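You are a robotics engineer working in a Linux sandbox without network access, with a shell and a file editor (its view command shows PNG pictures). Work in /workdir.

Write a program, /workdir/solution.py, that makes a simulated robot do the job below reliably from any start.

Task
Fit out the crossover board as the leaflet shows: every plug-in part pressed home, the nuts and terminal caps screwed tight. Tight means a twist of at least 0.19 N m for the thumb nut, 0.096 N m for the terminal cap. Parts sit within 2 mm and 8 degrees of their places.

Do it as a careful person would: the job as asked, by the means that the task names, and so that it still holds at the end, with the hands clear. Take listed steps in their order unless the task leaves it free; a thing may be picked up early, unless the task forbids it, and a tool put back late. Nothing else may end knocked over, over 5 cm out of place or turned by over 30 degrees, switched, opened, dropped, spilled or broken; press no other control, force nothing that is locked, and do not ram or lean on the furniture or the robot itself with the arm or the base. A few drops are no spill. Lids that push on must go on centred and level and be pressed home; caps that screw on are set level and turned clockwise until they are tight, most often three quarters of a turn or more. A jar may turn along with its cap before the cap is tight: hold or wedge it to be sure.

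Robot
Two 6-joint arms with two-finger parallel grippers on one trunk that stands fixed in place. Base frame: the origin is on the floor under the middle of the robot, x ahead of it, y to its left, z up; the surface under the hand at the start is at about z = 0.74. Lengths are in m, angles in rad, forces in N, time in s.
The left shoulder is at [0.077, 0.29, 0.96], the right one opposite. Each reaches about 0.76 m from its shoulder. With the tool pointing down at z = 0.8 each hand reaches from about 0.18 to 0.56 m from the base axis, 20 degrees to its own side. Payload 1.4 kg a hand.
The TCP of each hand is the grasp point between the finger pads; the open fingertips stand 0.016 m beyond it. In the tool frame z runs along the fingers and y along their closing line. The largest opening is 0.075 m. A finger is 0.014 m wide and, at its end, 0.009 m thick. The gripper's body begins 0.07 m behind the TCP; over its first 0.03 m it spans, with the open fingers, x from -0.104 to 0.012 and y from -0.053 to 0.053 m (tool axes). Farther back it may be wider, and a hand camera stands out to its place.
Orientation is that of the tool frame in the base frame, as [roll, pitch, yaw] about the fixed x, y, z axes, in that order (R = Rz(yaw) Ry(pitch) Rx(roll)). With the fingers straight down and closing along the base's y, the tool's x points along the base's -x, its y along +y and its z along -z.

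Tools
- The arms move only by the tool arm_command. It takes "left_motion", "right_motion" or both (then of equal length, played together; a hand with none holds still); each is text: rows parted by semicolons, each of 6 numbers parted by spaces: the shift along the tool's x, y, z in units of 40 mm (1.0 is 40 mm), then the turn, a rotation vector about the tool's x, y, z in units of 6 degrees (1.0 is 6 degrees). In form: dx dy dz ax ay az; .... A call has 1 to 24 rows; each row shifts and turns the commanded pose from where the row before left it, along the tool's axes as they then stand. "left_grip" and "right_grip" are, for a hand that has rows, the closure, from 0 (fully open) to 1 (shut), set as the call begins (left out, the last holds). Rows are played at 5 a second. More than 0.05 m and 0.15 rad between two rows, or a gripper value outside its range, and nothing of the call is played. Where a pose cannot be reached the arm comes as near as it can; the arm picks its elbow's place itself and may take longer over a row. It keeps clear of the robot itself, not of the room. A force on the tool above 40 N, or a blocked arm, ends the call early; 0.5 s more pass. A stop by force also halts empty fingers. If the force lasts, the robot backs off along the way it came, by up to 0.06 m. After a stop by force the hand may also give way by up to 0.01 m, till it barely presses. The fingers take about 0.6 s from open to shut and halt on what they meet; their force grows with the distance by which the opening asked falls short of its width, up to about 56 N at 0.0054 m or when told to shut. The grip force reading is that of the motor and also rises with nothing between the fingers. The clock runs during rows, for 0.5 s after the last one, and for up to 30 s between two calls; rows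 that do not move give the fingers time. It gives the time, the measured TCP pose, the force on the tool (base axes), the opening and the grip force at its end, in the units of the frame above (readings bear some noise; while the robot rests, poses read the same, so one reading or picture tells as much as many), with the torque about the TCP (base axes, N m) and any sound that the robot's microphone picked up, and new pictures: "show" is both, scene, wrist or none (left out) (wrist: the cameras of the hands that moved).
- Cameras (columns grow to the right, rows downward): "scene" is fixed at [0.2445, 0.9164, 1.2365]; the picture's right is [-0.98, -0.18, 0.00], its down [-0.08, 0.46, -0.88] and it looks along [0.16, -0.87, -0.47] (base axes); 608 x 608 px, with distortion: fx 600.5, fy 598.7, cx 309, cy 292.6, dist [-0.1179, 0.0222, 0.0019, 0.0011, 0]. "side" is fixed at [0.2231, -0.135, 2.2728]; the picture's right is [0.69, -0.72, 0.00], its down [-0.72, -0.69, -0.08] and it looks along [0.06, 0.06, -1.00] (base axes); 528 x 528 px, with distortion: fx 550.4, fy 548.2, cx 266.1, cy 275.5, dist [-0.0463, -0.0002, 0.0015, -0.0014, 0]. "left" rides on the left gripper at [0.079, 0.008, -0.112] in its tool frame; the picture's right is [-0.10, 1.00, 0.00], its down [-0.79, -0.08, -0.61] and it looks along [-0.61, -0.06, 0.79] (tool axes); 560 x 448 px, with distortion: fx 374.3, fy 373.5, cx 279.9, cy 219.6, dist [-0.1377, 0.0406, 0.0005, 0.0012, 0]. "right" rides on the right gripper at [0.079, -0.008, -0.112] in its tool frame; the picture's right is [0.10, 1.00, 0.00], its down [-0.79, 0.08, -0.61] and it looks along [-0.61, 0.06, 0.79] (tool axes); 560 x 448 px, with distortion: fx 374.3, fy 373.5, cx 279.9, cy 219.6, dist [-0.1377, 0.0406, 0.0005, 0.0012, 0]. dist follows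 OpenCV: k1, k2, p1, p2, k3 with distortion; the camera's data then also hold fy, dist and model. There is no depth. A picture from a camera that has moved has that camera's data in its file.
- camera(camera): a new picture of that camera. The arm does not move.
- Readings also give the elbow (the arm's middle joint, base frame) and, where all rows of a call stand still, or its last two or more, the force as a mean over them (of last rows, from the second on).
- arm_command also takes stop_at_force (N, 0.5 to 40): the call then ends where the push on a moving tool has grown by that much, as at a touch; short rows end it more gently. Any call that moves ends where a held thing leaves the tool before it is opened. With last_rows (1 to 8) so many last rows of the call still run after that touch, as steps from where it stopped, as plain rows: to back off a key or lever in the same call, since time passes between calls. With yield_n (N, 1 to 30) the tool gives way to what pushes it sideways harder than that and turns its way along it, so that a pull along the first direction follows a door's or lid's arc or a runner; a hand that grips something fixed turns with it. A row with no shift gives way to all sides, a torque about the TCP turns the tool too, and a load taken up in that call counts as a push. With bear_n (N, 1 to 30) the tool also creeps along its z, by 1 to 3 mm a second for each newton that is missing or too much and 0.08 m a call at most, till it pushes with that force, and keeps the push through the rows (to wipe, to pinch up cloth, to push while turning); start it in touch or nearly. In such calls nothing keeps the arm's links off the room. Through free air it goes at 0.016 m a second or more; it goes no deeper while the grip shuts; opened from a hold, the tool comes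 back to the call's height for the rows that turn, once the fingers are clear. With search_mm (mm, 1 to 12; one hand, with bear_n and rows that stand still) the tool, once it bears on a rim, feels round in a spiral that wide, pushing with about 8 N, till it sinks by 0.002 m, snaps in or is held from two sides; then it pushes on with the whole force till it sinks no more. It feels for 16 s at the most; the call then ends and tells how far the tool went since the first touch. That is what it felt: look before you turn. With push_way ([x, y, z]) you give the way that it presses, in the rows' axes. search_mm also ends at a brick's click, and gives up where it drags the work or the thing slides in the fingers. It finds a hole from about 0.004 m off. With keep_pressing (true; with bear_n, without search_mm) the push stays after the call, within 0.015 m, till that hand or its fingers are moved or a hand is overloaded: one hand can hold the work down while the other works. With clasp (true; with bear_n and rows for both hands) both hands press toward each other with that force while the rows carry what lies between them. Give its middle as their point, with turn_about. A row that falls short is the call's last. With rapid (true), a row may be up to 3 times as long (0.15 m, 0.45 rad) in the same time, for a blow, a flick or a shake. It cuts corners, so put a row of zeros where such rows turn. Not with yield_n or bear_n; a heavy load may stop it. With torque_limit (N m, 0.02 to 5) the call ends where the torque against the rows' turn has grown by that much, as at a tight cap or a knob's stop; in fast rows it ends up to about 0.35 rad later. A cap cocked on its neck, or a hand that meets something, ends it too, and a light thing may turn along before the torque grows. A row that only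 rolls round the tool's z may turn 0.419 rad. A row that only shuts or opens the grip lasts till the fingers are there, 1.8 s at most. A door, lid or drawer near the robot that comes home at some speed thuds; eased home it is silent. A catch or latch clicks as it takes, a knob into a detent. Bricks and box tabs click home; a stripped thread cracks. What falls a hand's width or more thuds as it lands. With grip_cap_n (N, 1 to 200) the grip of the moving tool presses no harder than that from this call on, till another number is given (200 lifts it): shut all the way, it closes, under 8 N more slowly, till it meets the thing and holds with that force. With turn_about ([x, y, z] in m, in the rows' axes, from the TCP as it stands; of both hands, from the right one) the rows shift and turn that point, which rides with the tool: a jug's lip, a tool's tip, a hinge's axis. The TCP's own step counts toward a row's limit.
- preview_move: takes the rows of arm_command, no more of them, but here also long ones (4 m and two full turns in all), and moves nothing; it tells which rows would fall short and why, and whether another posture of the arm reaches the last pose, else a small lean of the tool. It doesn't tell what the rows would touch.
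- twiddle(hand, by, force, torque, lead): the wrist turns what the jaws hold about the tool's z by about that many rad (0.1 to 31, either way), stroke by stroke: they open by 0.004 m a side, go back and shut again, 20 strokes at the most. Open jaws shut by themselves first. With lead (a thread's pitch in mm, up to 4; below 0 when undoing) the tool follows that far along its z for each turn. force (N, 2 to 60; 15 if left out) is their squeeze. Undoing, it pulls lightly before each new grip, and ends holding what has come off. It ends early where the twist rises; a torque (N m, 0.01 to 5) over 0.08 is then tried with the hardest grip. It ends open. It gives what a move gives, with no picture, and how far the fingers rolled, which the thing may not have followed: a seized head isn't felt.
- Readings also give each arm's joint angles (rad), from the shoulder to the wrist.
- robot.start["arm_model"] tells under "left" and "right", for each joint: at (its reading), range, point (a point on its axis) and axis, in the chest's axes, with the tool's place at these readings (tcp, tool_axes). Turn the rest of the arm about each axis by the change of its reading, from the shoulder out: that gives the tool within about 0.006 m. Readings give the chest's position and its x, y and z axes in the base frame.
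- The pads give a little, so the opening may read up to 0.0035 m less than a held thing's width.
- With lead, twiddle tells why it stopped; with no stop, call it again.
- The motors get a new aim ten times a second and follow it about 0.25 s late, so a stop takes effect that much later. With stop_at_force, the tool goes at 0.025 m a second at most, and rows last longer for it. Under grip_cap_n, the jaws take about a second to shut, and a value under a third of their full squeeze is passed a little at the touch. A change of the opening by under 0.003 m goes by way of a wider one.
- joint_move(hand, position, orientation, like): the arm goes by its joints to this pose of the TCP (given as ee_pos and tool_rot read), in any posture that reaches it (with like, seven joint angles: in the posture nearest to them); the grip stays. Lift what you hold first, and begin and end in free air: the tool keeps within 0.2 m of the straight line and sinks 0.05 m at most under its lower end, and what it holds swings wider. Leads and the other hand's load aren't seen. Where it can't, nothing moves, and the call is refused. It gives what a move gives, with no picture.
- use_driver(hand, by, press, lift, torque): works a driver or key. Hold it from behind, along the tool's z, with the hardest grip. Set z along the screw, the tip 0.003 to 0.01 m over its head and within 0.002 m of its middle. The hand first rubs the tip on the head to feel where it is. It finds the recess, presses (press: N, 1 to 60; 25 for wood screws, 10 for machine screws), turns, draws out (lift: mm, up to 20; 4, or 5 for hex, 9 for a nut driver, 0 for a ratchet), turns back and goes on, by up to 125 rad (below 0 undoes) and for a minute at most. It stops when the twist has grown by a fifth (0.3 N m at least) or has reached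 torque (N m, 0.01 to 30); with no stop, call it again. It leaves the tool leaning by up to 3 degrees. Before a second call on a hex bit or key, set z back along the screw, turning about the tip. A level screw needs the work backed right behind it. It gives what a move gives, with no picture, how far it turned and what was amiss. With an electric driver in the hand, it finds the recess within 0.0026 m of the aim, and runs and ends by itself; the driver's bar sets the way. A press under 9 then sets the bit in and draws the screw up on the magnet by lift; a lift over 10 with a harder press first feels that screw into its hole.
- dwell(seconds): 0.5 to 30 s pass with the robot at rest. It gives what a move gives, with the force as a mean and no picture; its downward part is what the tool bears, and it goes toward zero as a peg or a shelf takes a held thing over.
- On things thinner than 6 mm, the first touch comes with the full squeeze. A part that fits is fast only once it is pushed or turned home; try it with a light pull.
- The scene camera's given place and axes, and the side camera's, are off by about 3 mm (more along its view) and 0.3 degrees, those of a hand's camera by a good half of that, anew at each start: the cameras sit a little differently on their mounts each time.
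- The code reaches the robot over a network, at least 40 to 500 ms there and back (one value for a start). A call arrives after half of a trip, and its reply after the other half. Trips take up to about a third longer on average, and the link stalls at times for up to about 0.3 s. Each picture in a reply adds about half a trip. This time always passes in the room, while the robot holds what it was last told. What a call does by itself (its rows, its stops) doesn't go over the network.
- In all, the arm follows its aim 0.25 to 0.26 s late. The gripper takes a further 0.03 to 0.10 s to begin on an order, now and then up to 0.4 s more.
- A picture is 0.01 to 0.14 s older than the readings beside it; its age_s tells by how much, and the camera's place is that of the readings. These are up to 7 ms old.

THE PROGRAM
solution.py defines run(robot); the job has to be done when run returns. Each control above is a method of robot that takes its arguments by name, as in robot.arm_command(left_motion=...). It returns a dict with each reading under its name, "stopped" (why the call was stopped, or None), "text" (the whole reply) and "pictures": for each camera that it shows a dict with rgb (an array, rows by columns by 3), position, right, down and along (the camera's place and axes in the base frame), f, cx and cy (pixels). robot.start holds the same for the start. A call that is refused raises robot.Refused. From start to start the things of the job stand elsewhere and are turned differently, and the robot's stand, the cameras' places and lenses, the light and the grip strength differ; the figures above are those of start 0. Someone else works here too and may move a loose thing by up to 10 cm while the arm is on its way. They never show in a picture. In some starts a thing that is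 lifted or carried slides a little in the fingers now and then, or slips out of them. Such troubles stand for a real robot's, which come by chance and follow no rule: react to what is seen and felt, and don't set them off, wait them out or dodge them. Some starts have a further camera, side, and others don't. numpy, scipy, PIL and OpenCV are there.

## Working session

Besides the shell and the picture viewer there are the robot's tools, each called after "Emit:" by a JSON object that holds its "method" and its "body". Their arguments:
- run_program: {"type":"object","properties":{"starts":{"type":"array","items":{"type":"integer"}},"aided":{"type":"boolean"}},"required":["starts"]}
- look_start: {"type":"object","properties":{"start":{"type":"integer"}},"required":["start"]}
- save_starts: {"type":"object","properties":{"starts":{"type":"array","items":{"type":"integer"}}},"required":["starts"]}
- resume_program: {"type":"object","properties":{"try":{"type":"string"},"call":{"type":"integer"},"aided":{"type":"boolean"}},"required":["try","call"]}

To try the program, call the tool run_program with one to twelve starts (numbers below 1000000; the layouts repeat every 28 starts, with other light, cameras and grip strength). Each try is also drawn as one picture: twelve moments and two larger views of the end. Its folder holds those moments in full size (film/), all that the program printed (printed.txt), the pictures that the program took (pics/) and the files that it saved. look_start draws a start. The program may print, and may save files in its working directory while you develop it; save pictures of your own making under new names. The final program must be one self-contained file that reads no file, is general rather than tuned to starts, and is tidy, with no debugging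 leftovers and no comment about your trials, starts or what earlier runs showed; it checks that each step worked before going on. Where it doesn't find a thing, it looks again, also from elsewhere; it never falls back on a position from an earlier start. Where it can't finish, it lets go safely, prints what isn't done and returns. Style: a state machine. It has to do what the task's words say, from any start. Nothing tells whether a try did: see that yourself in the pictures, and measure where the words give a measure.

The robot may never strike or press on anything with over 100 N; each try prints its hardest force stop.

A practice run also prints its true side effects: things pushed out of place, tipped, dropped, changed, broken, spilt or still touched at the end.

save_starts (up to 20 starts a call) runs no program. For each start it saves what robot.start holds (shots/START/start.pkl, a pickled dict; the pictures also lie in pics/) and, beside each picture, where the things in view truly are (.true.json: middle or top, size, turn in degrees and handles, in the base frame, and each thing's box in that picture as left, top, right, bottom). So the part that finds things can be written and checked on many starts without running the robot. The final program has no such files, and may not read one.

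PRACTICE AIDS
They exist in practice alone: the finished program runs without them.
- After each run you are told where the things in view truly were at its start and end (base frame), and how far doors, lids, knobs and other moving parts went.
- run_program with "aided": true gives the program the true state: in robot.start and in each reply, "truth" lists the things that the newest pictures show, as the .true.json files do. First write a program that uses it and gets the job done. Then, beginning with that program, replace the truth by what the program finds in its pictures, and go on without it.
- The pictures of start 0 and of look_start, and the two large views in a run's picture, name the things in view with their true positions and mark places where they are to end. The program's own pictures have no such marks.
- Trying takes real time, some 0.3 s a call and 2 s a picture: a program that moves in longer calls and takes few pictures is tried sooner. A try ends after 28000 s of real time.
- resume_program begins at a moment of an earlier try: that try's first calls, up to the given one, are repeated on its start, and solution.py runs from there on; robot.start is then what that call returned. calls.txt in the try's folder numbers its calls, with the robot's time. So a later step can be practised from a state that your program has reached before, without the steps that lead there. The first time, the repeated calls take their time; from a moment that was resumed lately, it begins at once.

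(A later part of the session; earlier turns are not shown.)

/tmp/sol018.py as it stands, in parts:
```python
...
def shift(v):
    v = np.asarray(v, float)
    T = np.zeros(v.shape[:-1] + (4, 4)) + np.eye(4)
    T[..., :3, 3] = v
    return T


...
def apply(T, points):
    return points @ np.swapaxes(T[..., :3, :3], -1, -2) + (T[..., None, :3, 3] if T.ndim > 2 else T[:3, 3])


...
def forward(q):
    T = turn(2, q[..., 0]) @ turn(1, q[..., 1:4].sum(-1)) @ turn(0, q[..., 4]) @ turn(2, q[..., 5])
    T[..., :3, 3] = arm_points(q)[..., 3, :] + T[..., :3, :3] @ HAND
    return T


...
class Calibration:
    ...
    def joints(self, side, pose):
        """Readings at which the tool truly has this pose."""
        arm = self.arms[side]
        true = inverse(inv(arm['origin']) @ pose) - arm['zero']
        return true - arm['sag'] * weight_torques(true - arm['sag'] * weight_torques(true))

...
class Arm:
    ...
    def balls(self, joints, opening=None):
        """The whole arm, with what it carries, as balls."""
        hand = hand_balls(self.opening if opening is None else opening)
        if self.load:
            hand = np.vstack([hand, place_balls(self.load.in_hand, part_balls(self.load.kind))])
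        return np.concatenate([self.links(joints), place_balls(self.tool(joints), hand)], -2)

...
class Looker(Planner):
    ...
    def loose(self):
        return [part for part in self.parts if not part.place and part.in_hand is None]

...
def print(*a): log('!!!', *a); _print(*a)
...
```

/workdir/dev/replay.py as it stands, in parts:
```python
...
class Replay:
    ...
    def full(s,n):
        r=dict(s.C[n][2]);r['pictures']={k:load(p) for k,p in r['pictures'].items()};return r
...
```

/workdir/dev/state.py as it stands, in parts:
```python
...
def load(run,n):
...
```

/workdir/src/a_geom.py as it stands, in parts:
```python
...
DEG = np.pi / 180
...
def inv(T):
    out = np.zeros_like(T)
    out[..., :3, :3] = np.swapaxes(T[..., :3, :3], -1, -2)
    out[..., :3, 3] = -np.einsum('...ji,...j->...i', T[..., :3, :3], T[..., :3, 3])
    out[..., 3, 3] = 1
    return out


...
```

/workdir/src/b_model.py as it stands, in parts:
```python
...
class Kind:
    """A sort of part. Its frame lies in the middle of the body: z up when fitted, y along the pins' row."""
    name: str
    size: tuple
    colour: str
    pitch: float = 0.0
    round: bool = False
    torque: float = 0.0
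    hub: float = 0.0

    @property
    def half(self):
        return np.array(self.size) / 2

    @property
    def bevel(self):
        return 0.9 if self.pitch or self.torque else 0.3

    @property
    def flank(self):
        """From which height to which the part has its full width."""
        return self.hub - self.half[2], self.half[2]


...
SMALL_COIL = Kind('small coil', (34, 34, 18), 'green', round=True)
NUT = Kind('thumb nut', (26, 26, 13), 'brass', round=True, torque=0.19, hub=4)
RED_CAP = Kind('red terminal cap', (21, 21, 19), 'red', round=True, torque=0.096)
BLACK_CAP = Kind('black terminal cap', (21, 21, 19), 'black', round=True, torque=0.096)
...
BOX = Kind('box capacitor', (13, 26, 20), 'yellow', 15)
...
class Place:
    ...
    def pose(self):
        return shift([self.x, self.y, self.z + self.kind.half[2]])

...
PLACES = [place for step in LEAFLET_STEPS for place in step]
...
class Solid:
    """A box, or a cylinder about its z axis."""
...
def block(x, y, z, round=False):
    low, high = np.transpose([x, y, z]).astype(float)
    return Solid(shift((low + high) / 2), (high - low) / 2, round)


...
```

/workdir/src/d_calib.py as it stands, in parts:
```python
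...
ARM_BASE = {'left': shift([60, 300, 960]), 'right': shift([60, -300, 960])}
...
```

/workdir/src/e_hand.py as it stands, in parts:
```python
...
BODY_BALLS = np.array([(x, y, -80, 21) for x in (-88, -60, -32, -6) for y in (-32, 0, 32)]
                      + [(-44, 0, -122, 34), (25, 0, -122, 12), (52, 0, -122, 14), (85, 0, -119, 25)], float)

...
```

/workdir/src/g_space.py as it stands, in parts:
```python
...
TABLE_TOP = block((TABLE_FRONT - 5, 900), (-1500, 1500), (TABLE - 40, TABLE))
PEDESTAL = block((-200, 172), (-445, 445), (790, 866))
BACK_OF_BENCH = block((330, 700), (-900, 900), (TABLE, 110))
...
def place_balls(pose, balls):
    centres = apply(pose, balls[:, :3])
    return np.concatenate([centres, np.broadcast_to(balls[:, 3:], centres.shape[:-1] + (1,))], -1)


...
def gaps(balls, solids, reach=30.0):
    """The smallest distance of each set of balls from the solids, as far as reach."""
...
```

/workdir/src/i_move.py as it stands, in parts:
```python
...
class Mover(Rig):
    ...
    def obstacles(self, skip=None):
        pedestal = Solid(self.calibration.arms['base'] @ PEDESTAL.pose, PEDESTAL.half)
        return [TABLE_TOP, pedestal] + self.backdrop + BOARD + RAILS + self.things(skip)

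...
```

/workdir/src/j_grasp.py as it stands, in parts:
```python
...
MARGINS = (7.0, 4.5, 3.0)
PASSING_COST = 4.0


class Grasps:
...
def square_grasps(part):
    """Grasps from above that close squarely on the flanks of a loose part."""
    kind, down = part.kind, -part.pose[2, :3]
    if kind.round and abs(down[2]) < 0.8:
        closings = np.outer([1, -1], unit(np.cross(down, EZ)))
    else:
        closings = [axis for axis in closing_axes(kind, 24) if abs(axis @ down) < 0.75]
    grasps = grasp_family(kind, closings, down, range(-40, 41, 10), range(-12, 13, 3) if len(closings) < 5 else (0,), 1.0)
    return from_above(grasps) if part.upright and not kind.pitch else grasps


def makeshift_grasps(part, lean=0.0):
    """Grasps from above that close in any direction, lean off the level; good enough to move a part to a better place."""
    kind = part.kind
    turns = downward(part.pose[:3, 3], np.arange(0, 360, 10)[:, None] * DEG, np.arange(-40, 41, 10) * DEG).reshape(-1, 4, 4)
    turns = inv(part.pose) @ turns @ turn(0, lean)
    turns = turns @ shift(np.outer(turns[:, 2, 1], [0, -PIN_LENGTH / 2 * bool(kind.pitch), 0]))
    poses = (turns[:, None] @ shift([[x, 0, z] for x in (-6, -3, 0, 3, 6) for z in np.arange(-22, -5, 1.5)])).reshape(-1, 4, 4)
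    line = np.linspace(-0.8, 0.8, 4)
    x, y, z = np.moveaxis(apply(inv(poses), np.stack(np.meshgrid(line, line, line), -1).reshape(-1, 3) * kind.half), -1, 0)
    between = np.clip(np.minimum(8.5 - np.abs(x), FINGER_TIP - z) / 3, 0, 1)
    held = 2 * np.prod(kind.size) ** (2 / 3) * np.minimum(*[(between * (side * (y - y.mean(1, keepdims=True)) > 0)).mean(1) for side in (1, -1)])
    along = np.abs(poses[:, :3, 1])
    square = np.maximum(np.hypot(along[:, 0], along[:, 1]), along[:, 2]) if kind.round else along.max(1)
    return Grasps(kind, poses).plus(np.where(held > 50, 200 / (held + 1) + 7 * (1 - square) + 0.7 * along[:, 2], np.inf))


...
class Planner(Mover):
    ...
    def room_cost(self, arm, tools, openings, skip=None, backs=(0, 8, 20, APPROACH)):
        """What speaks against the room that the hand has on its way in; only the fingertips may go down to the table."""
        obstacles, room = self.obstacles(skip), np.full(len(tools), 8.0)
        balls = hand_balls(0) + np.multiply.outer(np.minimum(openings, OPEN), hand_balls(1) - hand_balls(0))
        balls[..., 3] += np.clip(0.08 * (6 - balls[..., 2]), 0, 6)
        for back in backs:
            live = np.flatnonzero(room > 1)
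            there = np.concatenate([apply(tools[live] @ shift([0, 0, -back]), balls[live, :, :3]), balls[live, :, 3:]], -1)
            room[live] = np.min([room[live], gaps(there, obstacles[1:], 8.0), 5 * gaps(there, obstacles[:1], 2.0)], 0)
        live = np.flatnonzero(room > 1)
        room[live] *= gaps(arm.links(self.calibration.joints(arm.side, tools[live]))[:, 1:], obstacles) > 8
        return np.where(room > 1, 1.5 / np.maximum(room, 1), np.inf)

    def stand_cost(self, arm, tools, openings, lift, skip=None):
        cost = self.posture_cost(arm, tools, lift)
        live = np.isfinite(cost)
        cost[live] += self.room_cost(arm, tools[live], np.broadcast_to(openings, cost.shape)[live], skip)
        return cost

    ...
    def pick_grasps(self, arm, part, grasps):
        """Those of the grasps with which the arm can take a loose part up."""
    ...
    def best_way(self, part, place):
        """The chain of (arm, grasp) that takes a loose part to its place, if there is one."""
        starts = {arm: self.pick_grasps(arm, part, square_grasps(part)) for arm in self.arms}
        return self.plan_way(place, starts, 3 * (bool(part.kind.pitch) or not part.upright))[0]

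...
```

View /workdir/start0/pics/000_scene.png

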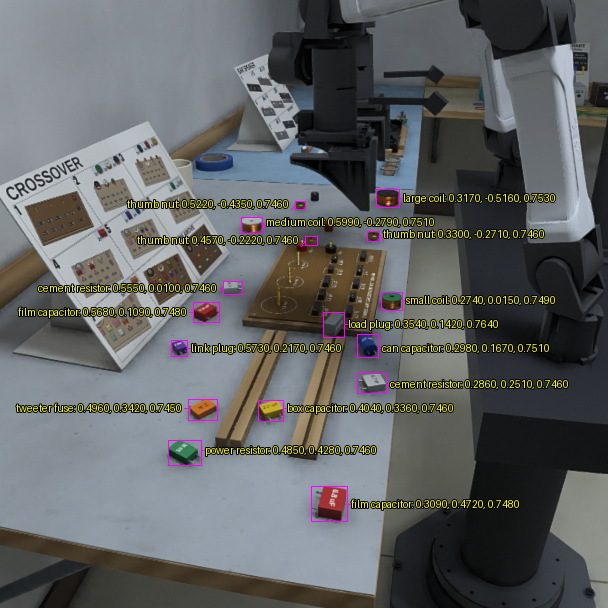

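```bash
cd /workdir; grep -nE "swing|twist|TIGHTEN|seen|!!!|settle|release" runs/018_start14/log.txt | cut -c1-170 | head -120
```

```text
15:    release right off [-0.1, -0.9, 0.2] tool x [0.95, -0.26, 0.2] z [0.19, -0.04, -0.98]
16:    seen 0.77 0.91 [-0.2, -0.7, 0.1]
30:    release right off [1.1, -0.6, 0.7] tool x [-0.71, 0.71, 0.06] z [-0.05, 0.04, -1.0]
31:    seen 0.77 0.48 [-0.2, 0.1, 0.9]
48:!!! FIT: the small coil does not go down
59:    release right off [-0.9, 1.2, -1.4] tool x [0.61, -0.79, 0.03] z [0.02, -0.02, -1.0]
60:    seen 0.75 0.79 [0.2, -0.3, 0.4]
72:    swing #125 right 97.5 got 97.0 z 37.1 tilt -0.93 op 24.5 
73:    release right off [3.5, -0.0, 4.1] tool x [-0.92, 0.12, -0.38] z [0.38, -0.03, -0.92]
74:    seen 0.76 0.82 [0.0, 0.0, 5.2]
75:#128 t323 cpu46 TIGHTEN thumb nut
76:    swing #136 left 202.5 got 202.2 z 37.1 tilt -1.0 op 25.2 
77:    swing #156 left 202.5 got 73.7 z 32.6 tilt -1.0 op 25.0 stopped
78:      twist #158 -0.75 moved 2.7 T [0.22, 0.01, 0.15] lag 29.0
79:      twist #159 -0.75 moved 2.7 T [0.33, -0.04, 0.12] lag 32.0
80:      twist #160 -0.75 moved 2.5 T [0.13, -0.04, 0.15] lag 34.0
81:      twist #161 -0.75 moved 2.4 T [0.19, -0.06, 0.19] lag 36.0
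82:      twist #162 -0.75 moved 2.0 T [0.32, -0.08, 0.24] lag 42.0
83:      twist #163 -0.75 moved 1.8 T [0.33, -0.15, 0.27] lag 46.0
84:      twist #164 -0.75 moved 1.8 T [0.28, -0.08, 0.27] lag 46.0
85:      twist #165 -0.75 moved 1.5 T [0.22, -0.2, 0.28] lag 50.0
86:      twist #166 -0.75 moved 1.5 T [0.21, -0.16, 0.31] lag 51.0
87:      twist #167 -0.75 moved 1.3 T [0.23, -0.14, 0.34] lag 53.0
88:      twist #168 -0.75 moved 1.1 T [0.19, -0.07, 0.33] lag 58.0
89:      twist #169 -0.75 moved 1.1 T [0.16, -0.1, 0.34] lag 57.0
90:      twist #170 -0.75 moved 1.1 T [0.24, -0.18, 0.36] lag 57.0
91:      twist #171 -0.75 moved 1.0 T [0.09, -0.1, 0.37] lag 59.0
92:      twist #172 -0.75 moved 0.9 T [0.08, -0.06, 0.42] lag 61.0
93:      twist #173 -0.75 moved 0.9 T [-0.03, 0.04, 0.39] lag 59.0
94:      twist #174 -0.75 moved 0.7 T [0.16, -0.07, 0.44] lag 63.0
95:      twist #175 -0.75 moved 0.7 T [0.15, -0.07, 0.41] lag 64.0
96:      twist #176 -0.75 moved 0.6 T [0.13, -0.02, 0.42] lag 64.0
97:      twist #177 -0.75 moved 0.6 T [-0.04, 0.16, 0.51] lag 65.0
98:      twist #178 -0.75 moved 0.6 T [0.17, -0.06, 0.43] lag 64.0
99:      twist #179 -0.75 moved 0.5 T [0.1, -0.01, 0.45] lag 66.0
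100:      twist #180 -0.75 moved 0.5 T [0.19, -0.12, 0.4] lag 66.0
101:      twist #181 -0.75 moved 0.5 T [0.16, -0.04, 0.44] lag 67.0
102:      twist #182 -0.75 moved 0.5 T [-0.01, 0.16, 0.5] lag 66.0
103:      twist #183 -0.75 moved 0.5 T [0.0, 0.14, 0.48] lag 66.0
104:      twist #184 -0.75 moved 0.5 T [0.12, 0.0, 0.45] lag 66.0
105:      twist #185 -0.75 moved 0.5 T [0.04, 0.21, 0.49] lag 66.0
106:      twist #186 -0.75 moved 0.5 T [0.03, 0.14, 0.51] lag 66.0
107:      twist #187 -0.75 moved 0.5 T [0.14, -0.05, 0.46] lag 67.0
108:      twist #188 -0.75 moved 0.4 T [0.14, -0.1, 0.47] lag 68.0
109:      twist #189 -0.75 moved 0.4 T [0.05, 0.14, 0.48] lag 68.0
110:      twist #190 -0.75 moved 0.5 T [0.08, -0.01, 0.5] lag 66.0
111:      twist #191 -0.75 moved 0.4 T [0.05, 0.07, 0.49] lag 67.0
112:      twist #192 -0.75 moved 0.4 T [0.03, 0.12, 0.52] lag 68.0
113:      twist #193 -0.75 moved 0.5 T [0.03, 0.1, 0.52] lag 67.0
114:      twist #194 -0.75 moved 0.5 T [-0.03, 0.2, 0.49] lag 66.0
115:      twist #195 -0.75 moved 0.5 T [0.03, 0.09, 0.46] lag 68.0
116:      twist #196 -0.75 moved 0.4 T [0.11, -0.11, 0.49] lag 67.0
117:      twist #197 -0.75 moved 0.3 T [0.06, 0.11, 0.49] lag 69.0
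118:      twist #199 -0.9 moved 0.9 T [0.06, 0.12, 0.6] lag 75.0
119:      twist #200 -0.9 moved 0.6 T [0.06, 0.13, 0.58] lag 80.0
120:      twist #201 -1.2 moved 2.1 T [0.0, 0.02, 0.63] lag 86.0
121:      twist #202 -1.2 moved 2.6 T [0.12, -0.12, 0.58] lag 78.0
122:      twist #203 -1.6 moved 5.7 T [0.08, -0.1, 0.51] lag 69.0
123:      twist #204 -2.0 moved 9.8 T [0.09, -0.08, 0.3] lag 43.0
124:    seen 0.72 0.84 [-0.1, 0.5, 0.1]
136:    swing #225 right 202.5 got 149.1 z 34.3 tilt -0.98 op 24.2 stopped
137:    release right off [-0.9, 1.4, 5.6] tool x [-0.95, 0.24, -0.21] z [0.2, -0.05, -0.98]
138:    seen 0.73 0.86 [-0.0, 0.2, 5.5]
139:#228 t586 cpu49 TIGHTEN thumb nut
140:    settle #234 [0.6, -1.0, 1.5]
141:    swing #237 left 202.5 got 202.3 z 34.3 tilt -1.0 op 24.7 
142:    swing #257 left 202.5 got 11.8 z 29.8 tilt -1.0 op 25.1 stopped
143:      twist #259 -0.75 moved 2.1 T [0.33, 0.27, 0.08] lag 39.0
144:      twist #260 -0.75 moved 1.9 T [0.37, 0.28, 0.1] lag 42.0
145:      twist #261 -0.75 moved 2.3 T [0.44, 0.3, 0.14] lag 38.0
146:      twist #262 -0.75 moved 2.1 T [0.41, 0.34, 0.14] lag 41.0
147:      twist #263 -0.75 moved 2.0 T [0.36, 0.21, 0.19] lag 42.0
148:      twist #264 -0.75 moved 1.9 T [0.32, 0.26, 0.19] lag 46.0
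149:      twist #265 -0.75 moved 2.0 T [0.37, 0.22, 0.19] lag 44.0
150:      twist #266 -0.75 moved 1.7 T [0.41, 0.22, 0.24] lag 48.0
151:      twist #267 -0.75 moved 1.6 T [0.24, 0.17, 0.28] lag 49.0
152:      twist #268 -0.75 moved 1.3 T [0.22, 0.18, 0.28] lag 56.0
153:      twist #269 -0.75 moved 1.2 T [0.21, 0.15, 0.29] lag 56.0
154:      twist #270 -0.75 moved 1.4 T [0.39, 0.16, 0.29] lag 51.0
155:      twist #271 -0.75 moved 1.2 T [0.1, 0.12, 0.35] lag 55.0
156:      twist #272 -0.75 moved 1.1 T [0.4, 0.18, 0.36] lag 57.0
157:      twist #273 -0.75 moved 1.0 T [0.36, 0.21, 0.32] lag 59.0
158:      twist #274 -0.75 moved 3.6 T [0.16, 0.09, 0.03] lag 18.0
159:      twist #275 -0.75 moved 3.4 T [0.18, 0.06, 0.11] lag 20.0
160:      twist #276 -0.75 moved 2.9 T [-0.05, 0.01, 0.13] lag 30.0
161:      twist #277 -0.75 moved 2.4 T [0.24, 0.06, 0.16] lag 36.0
162:      twist #278 -0.75 moved 2.0 T [0.35, 0.06, 0.22] lag 43.0
163:      twist #279 -0.75 moved 1.7 T [0.32, 0.08, 0.26] lag 47.0
165:!!! TIGHTEN: a move was stopped in row 3 (left hand): the held thing left the tool; the commanded pose is now the measured one
167:#283 t770 cpu49 TIGHTEN thumb nut
168:    settle #288 [0.0, 0.1, 1.5]
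169:    swing #293 left 202.5 got 2.3 z 29.8 tilt -1.0 op 24.8 stopped
170:      twist #295 -0.75 moved 0.8 T [0.26, 0.3, 0.38] lag 61.0
171:      twist #296 -0.75 moved 0.9 T [0.29, 0.31, 0.38] lag 59.0
172:      twist #297 -0.75 moved 0.8 T [0.28, 0.24, 0.4] lag 62.0
173:      twist #298 -0.75 moved 0.7 T [0.25, 0.22, 0.46] lag 63.0
174:      twist #299 -0.75 moved 0.5 T [0.25, 0.27, 0.43] lag 66.0
175:      twist #300 -0.75 moved 0.5 T [0.27, 0.28, 0.45] lag 66.0
176:      twist #301 -0.75 moved 0.5 T [0.28, 0.24, 0.44] lag 66.0
177:      twist #302 -0.75 moved 0.6 T [-0.06, 0.13, 0.38] lag 64.0
178:      twist #303 -0.75 moved 0.4 T [0.21, 0.25, 0.45] lag 67.0
179:      twist #304 -0.75 moved 0.5 T [0.23, 0.2, 0.44] lag 68.0
180:      twist #305 -0.75 moved 0.7 T [-0.06, 0.14, 0.36] lag 64.0
181:      twist #306 -0.75 moved 0.5 T [0.23, 0.21, 0.45] lag 66.0
182:      twist #307 -0.75 moved 0.3 T [0.25, 0.26, 0.41] lag 69.0
183:    seen 0.76 0.91 [-0.0, 0.1, -0.8]
192:!!! PICK: the thumb nut cannot be reached
199:!!! PICK: the thumb nut cannot be reached
206:!!! PICK: the thumb nut cannot be reached
213:!!! PICK: the thumb nut cannot be reached
220:!!! PICK: the thumb nut cannot be reached
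227:!!! PICK: the thumb nut cannot be reached
234:!!! PICK: the thumb nut cannot be reached
241:!!! PICK: the thumb nut cannot be reached
248:!!! PICK: the thumb nut cannot be reached
255:!!! PICK: the thumb nut cannot be reached
274:    swing #479 right 202.5 got 202.5 z 25.4 tilt -0.99 op 19.7 
275:    release right off [0.4, -0.2, 3.2] tool x [0.0, 0.99, 0.14] z [0.01, 0.14, -0.99]
276:    seen 0.79 0.76 [0.6, 0.5, 3.5]
277:#482 t1364 cpu238 TIGHTEN red terminal cap
```

```bash
cd /workdir; cat dev/exp10.py; for r in 019 020 021 022; do echo == $r; cut -c1-200 runs/${r}_start14/log.txt | tail -22; done
```

```text
def run(robot):
    robot = Recorder(robot); m = Worker(robot); t0 = time.process_time(); out = []
    look = m.view
    def view(arm, p):
        v = look(arm, p); out.append((robot.count if p is not robot.start['pictures'][arm.side] else 0, arm.side, v, [None])); return v
    m.view = view
    try:
        views = m.find_board(); log('board', robot.count, time.process_time() - t0, robot.last['clock'])
        views = m.survey((-140, -530), (260, 570), views); log('survey', len(views), robot.count, time.process_time() - t0, robot.last['clock'])
        T = truths(m, robot.start); rng = np.random.default_rng(int(T[0][2]['yaw']) % 97)
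        odd = [t for t in T if t[0].pitch and (abs(t[2]['tilt'] - 90) > 2 or t[2]['foot_top_z'][0] > 0.742)]
        rest = [t for t in T if t not in odd and t[0] in (CEMENT, LOAD, CAN, LINK, FUSE)] if False else [t for t in T if not any(t is o for o in odd) and t[0] in (CEMENT, LOAD, CAN, LINK, FUSE)]
        for k, c, t in odd + [rest[i] for i in rng.permutation(len(rest))[:2]]:
            arm = m.nearer_arm(c); vs = []
            for _ in range(3):
                for j in m.viewpoints(arm, c, apart_from=vs):
                    vs.append(m.look_from(arm, j)); out[-1][3][0] = t
    except Exception:
        log(traceback.format_exc())
    data = [(n, side, v.pose, np.packbits(v.free), [(h.pose, h.opening) for h in v.hands], t[0]) for n, side, v, t in out if n]
    pickle.dump((data, m.calibration.arms['base'], [(s.pose, s.half) for s in m.backdrop]), open('views.pkl', 'wb'))
    log('end', robot.count, time.process_time() - t0)
== 019
== 020
== 021
== 022cut: runs/019_start14/log.txt: No such file or directory
cut: runs/020_start14/log.txt: No such file or directory
cut: runs/021_start14/log.txt: No such file or directory
cut: runs/022_start14/log.txt: No such file or directory
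```

```bash
cd /workdir; for r in 019 020 021 022; do echo == $r; ls runs/${r}_start14; cut -c1-200 runs/${r}_start14/printed.txt | tail -25; done; sed -n 1,60p runs/022_start14/solution.py | tail -45; sed -n '/^def run/,$p' runs/022_start14/solution.py; grep -nE "swing|twist|TIGHTEN|seen|!!!|settle|release" runs/018_start14/log.txt | cut -c1-170 | sed -n '121,200p' | grep -v twist
```

```text
== 019
calls.txt
film
film.png
pics
printed.txt
solution.py
cmd 48.0 roll 90.3 -10.8 T 0.32 op 24.0 F 54.5 [(None,), (None,), (None,), (None,)]  False
cmd 48.0 roll 90.3 -11.2 T 0.28 op 24.0 F 54.8 [(None,), (None,), (None,), (None,)]  False
cmd 48.0 roll 90.3 -11.4 T 0.25 op 24.0 F 54.4 [(None,), (None,), (None,), (None,)]  False
cmd 47.0 roll 90.3 -11.5 T 0.18 op 24.0 F 55.6 [(None,), (None,), (None,), (None,)]  False
cmd 46.0 roll 90.3 -11.4 T 0.08 op 24.0 F 54.5 [(None,), (None,), (None,), (None,)]  False
cmd 45.0 roll 90.3 -11.3 T -0.03 op 24.0 F 54.7 [(None,), (None,), (None,), (None,)]  False
cmd 44.0 roll 90.3 -11.1 T -0.17 op 24.0 F 54.7 [(None,), (None,), (None,), (None,)]  False
cmd 43.0 roll 90.4 -10.8 T -0.18 op 24.0 F 54.5 [(None,), (None,), (None,), (None,)]  False
cmd 42.0 roll 90.4 -10.4 T -0.27 op 24.0 F 55.0 [(None,), (None,), (None,), (None,)]  False
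cmd 41.0 roll 90.5 -9.7 T -0.28 op 24.0 F 54.8 [(None,), (None,), (None,), (None,)]  False
cmd 40.0 roll 90.6 -9.1 T -0.31 op 24.0 F 54.2 [(None,), (None,), (None,), (None,)]  False
cmd 39.0 roll 90.6 -8.3 T -0.34 op 24.0 F 54.2 [(None,), (None,), (None,), (None,)]  False
cmd 38.0 roll 90.8 -7.3 T -0.31 op 24.0 F 54.7 [(None,), (None,), (None,), (None,)]  False
cmd 37.0 roll 90.8 -6.2 T -0.30 op 24.0 F 54.4 [(None,), (None,), (None,), (None,)]  False
cmd 36.0 roll 90.9 -5.3 T -0.30 op 24.0 F 54.6 [(None,), (None,), (None,), (None,)]  False
cmd 35.0 roll 90.8 -4.5 T -0.31 op 24.0 F 54.5 [(None,), (None,), (None,), (None,)]  False
cmd 34.0 roll 90.8 -3.4 T -0.28 op 24.0 F 54.9 [(None,), (None,), (None,), (None,)]  False
cmd 33.0 roll 90.9 -2.2 T -0.27 op 24.0 F 54.6 [(None,), (None,), (None,), (None,)]  False
cmd 32.0 roll 90.9 -1.2 T -0.23 op 24.0 F 54.6 [(None,), (None,), (None,), (None,)]  False
cmd 31.0 roll 90.9 -0.4 T -0.23 op 24.0 F 54.0 [(None,), (None,), (None,), (None,)]  False
cmd 30.0 roll 91.0 0.8 T -0.28 op 24.0 F 54.8 [(None,), (None,), (None,), (None,)]  False
cmd 29.0 roll 91.0 1.6 T -0.21 op 24.0 F 54.6 [(None,), (None,), (None,), (None,)]  False
cmd 28.0 roll 91.0 2.7 T -0.18 op 24.0 F 54.6 [(None,), (None,), (None,), (None,)]  False
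cmd 27.0 roll 91.0 3.6 T -0.19 op 24.0 F 54.5 [(None,), (None,), (None,), (None,)]  False
cmd 26.0 roll 91.0 4.6 T -0.17 op 24.0 F 54.9 [(None,), (None,), (None,), (None,)]  False
== 020
calls.txt
film
film.png
pics
printed.txt
solution.py
0 1 {} t 460.5 yaw -175.1 T [-0.03, -0.01, -0.06] op 24.9 [106.0]  False
0 1 {} t 462.4 yaw -174.7 T [0.26, 0.16, -0.06] op 24.1 [106.0]  False
2.5 24 {'torque_limit': 0.19} t 467.6 yaw 164.6 T [0.2, 0.03, -0.07] op 24.0 [87.0] stopped in row 10 (left hand): the torque grew by the amount asked; the commanded pose is now the measured one False
0 3 {} t 468.9 yaw 164.6 T [0.05, -0.01, -0.04] op 24.0 [87.0]  False
2.5 24 {'torque_limit': 0.19} t 470.1 yaw 162.6 T [-0.2, 0.01, -0.07] op 24.0 [85.0] stopped in row 3 (left hand): the torque grew by the amount asked; the commanded pose is now the measured one False
0 3 {} t 471.3 yaw 162.6 T [-0.05, 0.02, -0.05] op 24.0 [85.0]  False
2.5 24 {'torque_limit': 0.34} t 474.4 yaw 152.2 T [0.0, -0.03, -0.02] op 24.0 [77.0] stopped in row 7 (left hand): the torque grew by the amount asked; the commanded pose is now the measured one False
0 3 {} t 475.6 yaw 152.2 T [-0.02, -0.03, 0.01] op 24.0 [77.0]  False
2.5 24 {'torque_limit': 0.34} t 476.9 yaw 150.5 T [-0.02, -0.01, -0.06] op 24.0 [75.0] stopped in row 3 (left hand): the torque grew by the amount asked; the commanded pose is now the measured one Fal
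0 3 {} t 478.1 yaw 150.4 T [-0.02, -0.02, -0.03] op 24.0 [75.0]  False
2.5 24 {'torque_limit': 0.34} t 479.4 yaw 149.2 T [-0.1, -0.02, -0.06] op 24.0 [74.0] stopped in row 3 (left hand): the torque grew by the amount asked; the commanded pose is now the measured one Fals
0 3 {} t 480.6 yaw 149.2 T [-0.02, 0.06, -0.06] op 24.0 [74.0]  False
-1 24 {'torque_limit': 0.1} t 481.8 yaw 149.3 T [-0.08, 0.01, 0.01] op 24.0 [74.0] stopped in row 3 (left hand): the torque grew by the amount asked; the commanded pose is now the measured one False
0 3 {} t 483.0 yaw 149.4 T [0.05, -0.02, 0.01] op 24.0 [74.0]  False
-1 24 {'torque_limit': 0.19} t 484.3 yaw 149.4 T [0.0, 0.05, 0.0] op 24.0 [74.0] stopped in row 3 (left hand): the torque grew by the amount asked; the commanded pose is now the measured one False
0 3 {} t 485.6 yaw 149.5 T [0.0, 0.0, -0.02] op 24.0 [74.0]  False
-1 24 {'torque_limit': 0.25} t 487.1 yaw 149.7 T [-0.01, 0.04, 0.02] op 24.0 [74.0] stopped in row 3 (left hand): the torque grew by the amount asked; the commanded pose is now the measured one False
0 3 {} t 488.4 yaw 149.7 T [0.02, 0.0, -0.02] op 24.0 [74.0]  False
-1 24 {'torque_limit': 0.3} t 489.9 yaw 150.3 T [-0.04, -0.02, 0.02] op 24.0 [75.0] stopped in row 4 (left hand): the torque grew by the amount asked; the commanded pose is now the measured one False
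0 3 {} t 491.2 yaw 150.3 T [-0.01, 0.0, -0.01] op 24.0 [75.0]  False
== 021
calls.txt
film
film.png
pics
printed.txt
solution.py
0 -20 233 [-0.94  0.    0.34] [-0.34  0.   -0.94] every row is in reach
0 -20 219 [-0.94  0.    0.34] [-0.34  0.   -0.94] every row is in reach
0 -20 205 [-0.94  0.    0.34] [-0.34  0.   -0.94] every row is in reach
0 -20 190 [-0.94  0.    0.34] [-0.34  0.   -0.94] every row is in reach
40 0 280 [-0.77 -0.64 -0.  ] [ 0.  0. -1.] every row is in reach
40 0 260 [-0.77 -0.64 -0.  ] [ 0.  0. -1.] every row is in reach
40 0 245 [-0.77 -0.64 -0.  ] [ 0.  0. -1.] every row is in reach
40 0 233 [-0.77 -0.64 -0.  ] [ 0.  0. -1.] every row is in reach
40 0 219 [-0.77 -0.64 -0.  ] [ 0.  0. -1.] every row is in reach
40 0 205 [-0.77 -0.64 -0.  ] [ 0.  0. -1.] right hand would fall short: row 3 (row 3: the arm would meet the robot's body; short by 0.008 m and 0.0 rad; no clear posture reaches the last pose from her
40 0 190 [-0.77 -0.64 -0.  ] [ 0.  0. -1.] right hand would fall short: row 3 (row 3: the arm would meet the robot's body; short by 0.029 m and 0.0 rad; no clear posture reaches the last pose from her
40 -10 280 [-0.75 -0.63  0.17] [-0.13 -0.11 -0.98] every row is in reach
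40 -10 260 [-0.75 -0.63  0.17] [-0.13 -0.11 -0.98] every row is in reach
40 -10 245 [-0.75 -0.63  0.17] [-0.13 -0.11 -0.98] every row is in reach
40 -10 233 [-0.75 -0.63  0.17] [-0.13 -0.11 -0.98] right hand would fall short: row 2 (row 2: the arm would meet the other arm; short by 0.013 m and 0.052 rad; another posture of the arm reaches the l
40 -10 219 [-0.75 -0.63  0.17] [-0.13 -0.11 -0.98] right hand would fall short: row 2, 3 (row 2: the arm would meet the other arm; short by 0.018 m and 0.07 rad; another posture of the arm reaches the
40 -10 205 [-0.75 -0.63  0.17] [-0.13 -0.11 -0.98] right hand would fall short: row 2, 3 (row 2: the arm would meet the other arm; short by 0.021 m and 0.087 rad; another posture of the arm reaches th
40 -10 190 [-0.75 -0.63  0.17] [-0.13 -0.11 -0.98] right hand would fall short: row 2, 3 (row 2: the arm would meet the other arm; short by 0.023 m and 0.087 rad; no clear posture reaches the last pos
90 0 280 [-0. -1. -0.] [ 0.  0. -1.] right hand would fall short: row 2, 3 (row 2: the arm would meet the other arm; short by 0.02 m and 0.175 rad; another posture of the arm reaches the last pose)
90 0 260 [-0. -1. -0.] [ 0.  0. -1.] right hand would fall short: row 2, 3 (row 2: the arm would meet the other arm; short by 0.022 m and 0.192 rad; another posture of the arm reaches the last pose)
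90 0 245 [-0. -1. -0.] [ 0.  0. -1.] right hand would fall short: row 2, 3 (row 2: the arm would meet the other arm; short by 0.024 m and 0.209 rad; another posture of the arm reaches the last pose)
90 0 233 [-0. -1. -0.] [ 0.  0. -1.] right hand would fall short: row 2, 3 (row 2: the arm would meet the other arm; short by 0.026 m and 0.227 rad; another posture of the arm reaches the last pose)
90 0 219 [-0. -1. -0.] [ 0.  0. -1.] right hand would fall short: row 2, 3 (row 2: the arm would meet the other arm; short by 0.027 m and 0.244 rad; no clear posture reaches the last pose from here; i
90 0 205 [-0. -1. -0.] [ 0.  0. -1.] right hand would fall short: row 2, 3 (row 2: the arm would meet the other arm; short by 0.03 m and 0.244 rad; no clear posture reaches the last pose from here)
90 0 190 [-0. -1. -0.] [ 0.  0. -1.] right hand would fall short: row 2, 3 (row 2: the arm would meet the other arm; short by 0.033 m and 0.279 rad; no clear posture reaches the last pose from here)
== 022
calls.txt
film
film.png
pics
printed.txt
solution.py
0 0 176 [-1.  0. -0.] [ 0.  0. -1.] (row 3: the arm would meet the robot's body; short by 0.004 m and 0.0 
0 -5 172 [-1.    0.    0.09] [-0.09  0.   -1.  ] 
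0 -10 172 [-0.98  0.    0.17] [-0.17  0.   -0.98] 
0 -20 172 [-0.94  0.    0.34] [-0.34  0.   -0.94] 
40 0 209 [-0.77 -0.64 -0.  ] [ 0.  0. -1.] (row 3: the arm would meet the robot's body; short by 0.005 m and 0.0 
40 -10 204 [-0.75 -0.63  0.17] [-0.13 -0.11 -0.98] (row 3: the arm would meet the robot's body; short by 0.004 m and 0.0 
-40 -10 204 [-0.75  0.63  0.17] [-0.13  0.11 -0.98] (row 3: the arm would meet the robot's body; short by 0.004 m and 0.0 
90 0 228 [-0. -1. -0.] [ 0.  0. -1.] (row 3: the arm would meet the robot's body; short by 0.004 m and 0.0 
-90 0 290 [-0.  1. -0.] [ 0. -0. -1.] (row 2: joint 6 at its end (1 is at the shoulder); short by 0.01 m and
-90 -10 290 [-0.    0.98  0.17] [-0.    0.17 -0.98] (row 2: joint 6 at its end (1 is at the shoulder); short by 0.004 m an
180 30 290 [ 0.87 -0.   -0.5 ] [-0.5   0.   -0.87] (row 2: joint 6 at its end (1 is at the shoulder); short by 0.028 m an
-180 35 290 [ 0.82  0.   -0.57] [-0.57 -0.   -0.82] (row 2: joint 4, 6 at its end (1 is at the shoulder); short by 0.087 m
140 30 249 [ 0.66 -0.56 -0.5 ] [-0.38  0.32 -0.87] (row 3: the arm would meet the robot's body; short by 0.005 m and 0.0 
-140 30 290 [ 0.66  0.56 -0.5 ] [-0.38 -0.32 -0.87] (row 2: joint 6 at its end (1 is at the shoulder); short by 0.069 m an
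def turn(axis, angle):
    """Rotation about the x (0), y (1) or z (2) axis."""
    angle = np.asarray(angle, float)
    i, j = (axis + 1) % 3, (axis + 2) % 3
    T = np.zeros(angle.shape + (4, 4))
    T[..., axis, axis] = T[..., 3, 3] = 1
    T[..., i, i] = T[..., j, j] = np.cos(angle)
    T[..., j, i] = np.sin(angle)
    T[..., i, j] = -T[..., j, i]
    return T


def shift(v):
    v = np.asarray(v, float)
    T = np.zeros(v.shape[:-1] + (4, 4)) + np.eye(4)
    T[..., :3, 3] = v
    return T


def twist(v):
    """Pose from a shift (first three) and a rotation vector (last three)."""
    v = np.asarray(v, float)
    T = shift(v[..., :3])
    T[..., :3, :3] = Rotation.from_rotvec(v[..., 3:].reshape(-1, 3)).as_matrix().reshape(v.shape[:-1] + (3, 3))
    return T


def untwist(T):
    turns = Rotation.from_matrix(T[..., :3, :3].reshape(-1, 3, 3)).as_rotvec()
    return np.concatenate([T[..., :3, 3], turns.reshape(T.shape[:-2] + (3,))], -1)


def inv(T):
    out = np.zeros_like(T)
    out[..., :3, :3] = np.swapaxes(T[..., :3, :3], -1, -2)
    out[..., :3, 3] = -np.einsum('...ji,...j->...i', T[..., :3, :3], T[..., :3, 3])
    out[..., 3, 3] = 1
    return out


def apply(T, points):
    return points @ np.swapaxes(T[..., :3, :3], -1, -2) + (T[..., None, :3, 3] if T.ndim > 2 else T[:3, 3])


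def frame(x, z, origin):
def run(robot):
    m=Mover(robot);m.follow({m.arms[0]:interpolate([m.arms[0].joints,PARKED['left']])})
    cur=read_pose(robot.start,'right')
    def pv(T):
        way=[downward([330,-150,960]), shift([60,0,60])@T, T]
        rows=[];a=cur
        for b in way:
            rows.append(untwist(inv(a)@b)/ROW_UNITS);a=b
        r=robot.preview_move(right_motion=';'.join(' '.join(f'{v:.5f}' for v in row) for row in rows))
        return r['text']
    for yaw,tilt in ((0,0),(0,-5),(0,-10),(0,-20),(40,0),(40,-10),(-40,-10),(90,0),(-90,0),(-90,-10),(180,30),(-180,35),(140,30),(-140,30)):
        lo,hi=170,290;why=''
        while hi-lo>2:
            x=(lo+hi)/2;T=downward([x,-60,758],yaw*DEG,tilt*DEG);t=pv(T)
            if 'every row' in t: hi=x
            else: lo=x;why=t[t.find('('):][:70]
        print(yaw,tilt,round(hi),T[:3,0].round(2),T[:3,2].round(2),why)
278:    swing #491 right 202.5 got 202.3 z 25.4 tilt -1.0 op 20.4 
279:    swing #501 right 202.5 got 60.1 z 23.2 tilt -1.0 op 20.3 stopped
287:    seen 0.76 0.74 [-0.0, -0.1, -0.1]
300:    swing #532 right 202.5 got 202.5 z 26.1 tilt -0.99 op 19.5 
301:    release right off [0.1, 0.7, 3.4] tool x [-0.12, 0.98, 0.13] z [-0.0, 0.13, -0.99]
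302:    seen 0.83 0.67 [-0.0, 0.3, 3.7]
303:#535 t1522 cpu244 TIGHTEN black terminal cap
304:    swing #542 right 202.5 got 202.2 z 26.1 tilt -1.0 op 20.3 
305:    swing #552 right 202.5 got 72.0 z 23.8 tilt -1.0 op 20.3 stopped
325:    seen 0.76 0.61 [-0.1, -0.0, -0.1]
331:    settle #584 [1.7, 0.1, 1.1]
338:    settle #596 [0.5, -0.1, 1.5]
351:    release right off [-0.1, -0.4, -1.0] tool x [-0.0, -0.91, -0.42] z [-0.0, 0.42, -0.91]
352:    seen 0.71 0.93 [-0.2, 0.2, -0.4]
364:    settle #630 [0.4, 0.2, 2.1]
374:    release right off [-0.5, 0.8, -0.9] tool x [0.0, -1.0, -0.02] z [0.0, 0.02, -1.0]
375:    seen 0.62 0.94 [0.0, -0.1, -0.4]
381:!!! PICK: the box capacitor cannot be reached
388:!!! PICK: the box capacitor cannot be reached
395:!!! PICK: the box capacitor cannot be reached
402:!!! PICK: the box capacitor cannot be reached
409:!!! PICK: the box capacitor cannot be reached
416:!!! PICK: the box capacitor cannot be reached
423:!!! PICK: the box capacitor cannot be reached
430:!!! PICK: the box capacitor cannot be reached
437:!!! PICK: the box capacitor cannot be reached
444:!!! PICK: the box capacitor cannot be reached
452:!!! PICK: the box capacitor cannot be reached
459:!!! PICK: the box capacitor cannot be reached
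477:    release left off [-48.6, -87.5, -28.9] tool x [1.0, 0.0, 0.1] z [0.1, -0.01, -1.0]
484:    settle #745 [-0.0, -2.4, 7.1]
485:!!! PICK: the fingers have met something
515:    release right off [-0.9, 0.8, -1.2] tool x [0.54, -0.84, -0.09] z [-0.05, 0.07, -1.0]
516:    seen 0.65 0.46 [-0.0, 0.0, -1.8]
522:    settle #800 [1.8, 0.4, 1.7]
523:    settle #804 [-2.2, 0.2, 0.6]
530:    settle #812 [-1.4, 0.5, 0.5]
541:    release right off [0.9, -1.0, -1.4] tool x [0.01, -0.89, -0.46] z [0.01, 0.46, -0.89]
542:    seen 0.69 0.64 [0.2, -0.2, -0.5]
565:    release right off [-0.1, -1.1, -0.1] tool x [-0.0, -0.97, -0.23] z [-0.0, 0.23, -0.97]
566:    seen 0.82 0.0 [0.2, -0.4, -0.9]
572:    settle #861 [1.8, -0.1, 0.9]
587:    release right off [-0.8, 1.6, -1.3] tool x [0.01, -1.0, -0.04] z [0.01, 0.04, -1.0]
588:    seen 0.68 0.93 [0.2, -0.4, -0.6]
595:    settle #896 [1.5, 0.3, 0.2]
611:    release right off [-0.5, 1.9, -0.8] tool x [0.0, -1.0, 0.02] z [-0.02, -0.02, -1.0]
612:    seen 0.73 -0.02 [0.3, 0.1, 0.8]
618:    settle #927 [0.6, -0.7, 1.3]
625:    settle #942 [-0.3, -1.5, -0.1]
636:    release right off [0.5, 0.0, -0.6] tool x [0.0, -0.97, -0.25] z [-0.0, 0.25, -0.97]
637:    seen 0.68 0.92 [0.4, -0.2, -0.2]
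658:    release right off [0.1, 0.8, -1.2] tool x [-0.98, 0.0, 0.2] z [-0.2, -0.0, -0.98]
659:    seen 0.81 0.26 [0.0, -0.3, 0.1]
662:!!! Not done: the thumb nut at x = 55 mm, y = -55 mm on the board
```

```bash
cd /workdir; cp -r src /tmp/src_bak_018; python - <<'E'
import re
def sub(f,a,b,n=1):
    s=open(f).read(); assert s.count(a)>=1,(f,a); 
    if n==1: assert s.count(a)==1,(f,a,s.count(a))
    open(f,'w').write(s.replace(a,b))
# model
sub('src/b_model.py',"    torque: float = 0.0\n","    torque: float = 0.0\n    lead: float = 0.0\n")
sub('src/b_model.py',"torque=0.19, hub=4","torque=0.19, lead=0.8, hub=4")
sub('src/b_model.py',"torque=0.096)","torque=0.096, lead=1.1)",2)
sub('src/e_hand.py',"(85, 0, -119, 25)","(79, 0, -124, 23)")
sub('src/g_space.py',"PEDESTAL = block((-200, 172), (-445, 445), (790, 866))","BEAM = block((-200, 170), (-445, 445), (790, 860))")
sub('src/g_space.py',"""    centres = apply(pose, balls[:, :3])
    return np.concatenate([centres, np.broadcast_to(balls[:, 3:], centres.shape[:-1] + (1,))], -1)""","""    centres = apply(pose, balls[..., :3])
    return np.concatenate([centres, np.broadcast_to(balls[..., 3:], centres.shape[:-1] + (1,))], -1)""")
sub('src/i_move.py',"""        pedestal = Solid(self.calibration.arms['base'] @ PEDESTAL.pose, PEDESTAL.half)
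        return [TABLE_TOP, pedestal]""","""        beam = Solid(self.calibration.arms['base'] @ BEAM.pose, BEAM.half)
        return [TABLE_TOP, beam]""")
sub('src/j_grasp.py',"""        balls[..., 3] += np.clip(0.08 * (6 - balls[..., 2]), 0, 6)
        for back in backs:
            live = np.flatnonzero(room > 1)
            there = np.concatenate([apply(tools[live] @ shift([0, 0, -back]), balls[live, :, :3]), balls[live, :, 3:]], -1)
            room[live] = np.min([room[live], gaps(there, obstacles[1:], 8.0), 5 * gaps(there, obstacles[:1], 2.0)], 0)
        live = np.flatnonzero(room > 1)
""","""        padded = balls + np.clip(0.08 * (6 - balls[..., 2:3]), 0, 6) * [0, 0, 0, 1]
        for back in backs:
            live = np.flatnonzero(room > 1)
            poses = tools[live] @ shift([0, 0, -back])
            there = place_balls(poses, padded[live])
            room[live] = np.min([room[live], gaps(there, obstacles[2:], 8.0), 5 * gaps(there, obstacles[:1], 2.0),
                                 self.beam_room(arm, poses, balls[live])], 0)
        live = np.flatnonzero(room > 1)
""")
sub('src/j_grasp.py',"""    def stand_cost(self""","""    def beam_room(self, arm, tools, balls):
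        \"\"\"How far the hand keeps from the robot's own beam, both truly and by the readings that its controller goes by.\"\"\"
        true, room = inv(self.calibration.arms['base']) @ tools, np.full(len(tools), np.inf)
        near = true[:, 0, 3] < 320
        read = ARM_BASE[arm.side] @ forward(self.calibration.joints(arm.side, tools[near]))
        room[near] = np.minimum(*[gaps(place_balls(poses, balls[near]), [BEAM], 8.0) for poses in (true[near], read)])
        return room

    def stand_cost(self""")
sub('src/j_grasp.py',"PASSING_COST = 4.0\n","PASSING_COST = 4.0\nPICK_TILTS = np.array([-40, -30, -20, -11, -5, 0, 5, 11, 20, 30, 40])\n")
sub('src/j_grasp.py',"down, range(-40, 41, 10), range","down, PICK_TILTS, range")
sub('src/j_grasp.py',"[:, None] * DEG, np.arange(-40, 41, 10) * DEG)","[:, None] * DEG, PICK_TILTS * DEG)")
E
cat > dev/t54.py <<'E'
from state import *
from n_main import *
import time
np.set_printoptions(precision=2,suppress=True,linewidth=200)
m=load('018_start14',342)
for part in [p for p in m.loose() if p.kind in (NUT,BOX)]:
    place=[p for p in PLACES if p.kind is part.kind][-1]
    print(part.kind.name,part.pose[:3,3],part.pose[:3,2],part.pose[:3,1])
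    for name,fam in (('sq',square_grasps(part)),('mk',makeshift_grasps(part))):
        for arm in m.arms:
            t=time.time();g=m.pick_grasps(arm,part,fam);T=part.pose@g.poses
            print(' ',name,arm.side,len(g),g.cost[:3],[(t_[:3,0],t_[:3,2],t_[:3,3]) for t_ in T[:1]],round(time.time()-t,1))
    t=time.time();w=m.best_way(part,place);print(w and [(a.side,g[:3,2]) for a,g in w],time.time()-t)
E
cd dev; python t54.py
```

```text
box capacitor [-127.61  -42.24   -9.73] [ 0.79 -0.62 -0.  ] [0.62 0.79 0.  ]
  sq left 29 [2.16 2.18 2.29] [(array([-0.79,  0.62, -0.  ]), array([ 0.,  0., -1.]), array([-129.97,  -40.39,    5.91]))] 0.2
  sq right 29 [2.18 2.2  2.32] [(array([-0.79,  0.62, -0.  ]), array([ 0.,  0., -1.]), array([-129.97,  -40.39,    5.91]))] 0.3
  mk left 130 [3.02 3.29 3.37] [(array([-0.77,  0.64, -0.  ]), array([ 0., -0., -1.]), array([-129.99,  -40.41,    6.27]))] 1.0
  mk right 130 [3.06 3.3  3.37] [(array([-0.77,  0.64, -0.  ]), array([ 0., -0., -1.]), array([-129.99,  -40.41,    6.27]))] 1.1
[('right', array([ 1., -0.,  0.])), ('left', array([ 0.,  0., -1.]))] 1.0739428997039795
thumb nut [-116.71 -114.42   -9.43] [0. 0. 1.] [-0.07  1.   -0.  ]
  sq left 10 [2.24 2.27 2.6 ] [(array([-1.  , -0.07, -0.  ]), array([ 0., -0., -1.]), array([-116.71, -114.36,    6.07]))] 0.2
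  sq right 10 [2.21 2.24 2.58] [(array([-1.  , -0.07, -0.  ]), array([ 0., -0., -1.]), array([-116.71, -114.36,    6.07]))] 0.2
  mk left 28 [3.39 3.39 3.41] [(array([-0.98,  0.17, -0.  ]), array([ 0., -0., -1.]), array([-119.66, -113.9 ,    5.07]))] 1.2
  mk right 27 [3.36 3.36 3.39] [(array([-0.98,  0.17, -0.  ]), array([ 0., -0., -1.]), array([-116.71, -114.42,    5.07]))] 1.2
[('right', array([ 0.,  0., -1.]))] 0.5084471702575684
```

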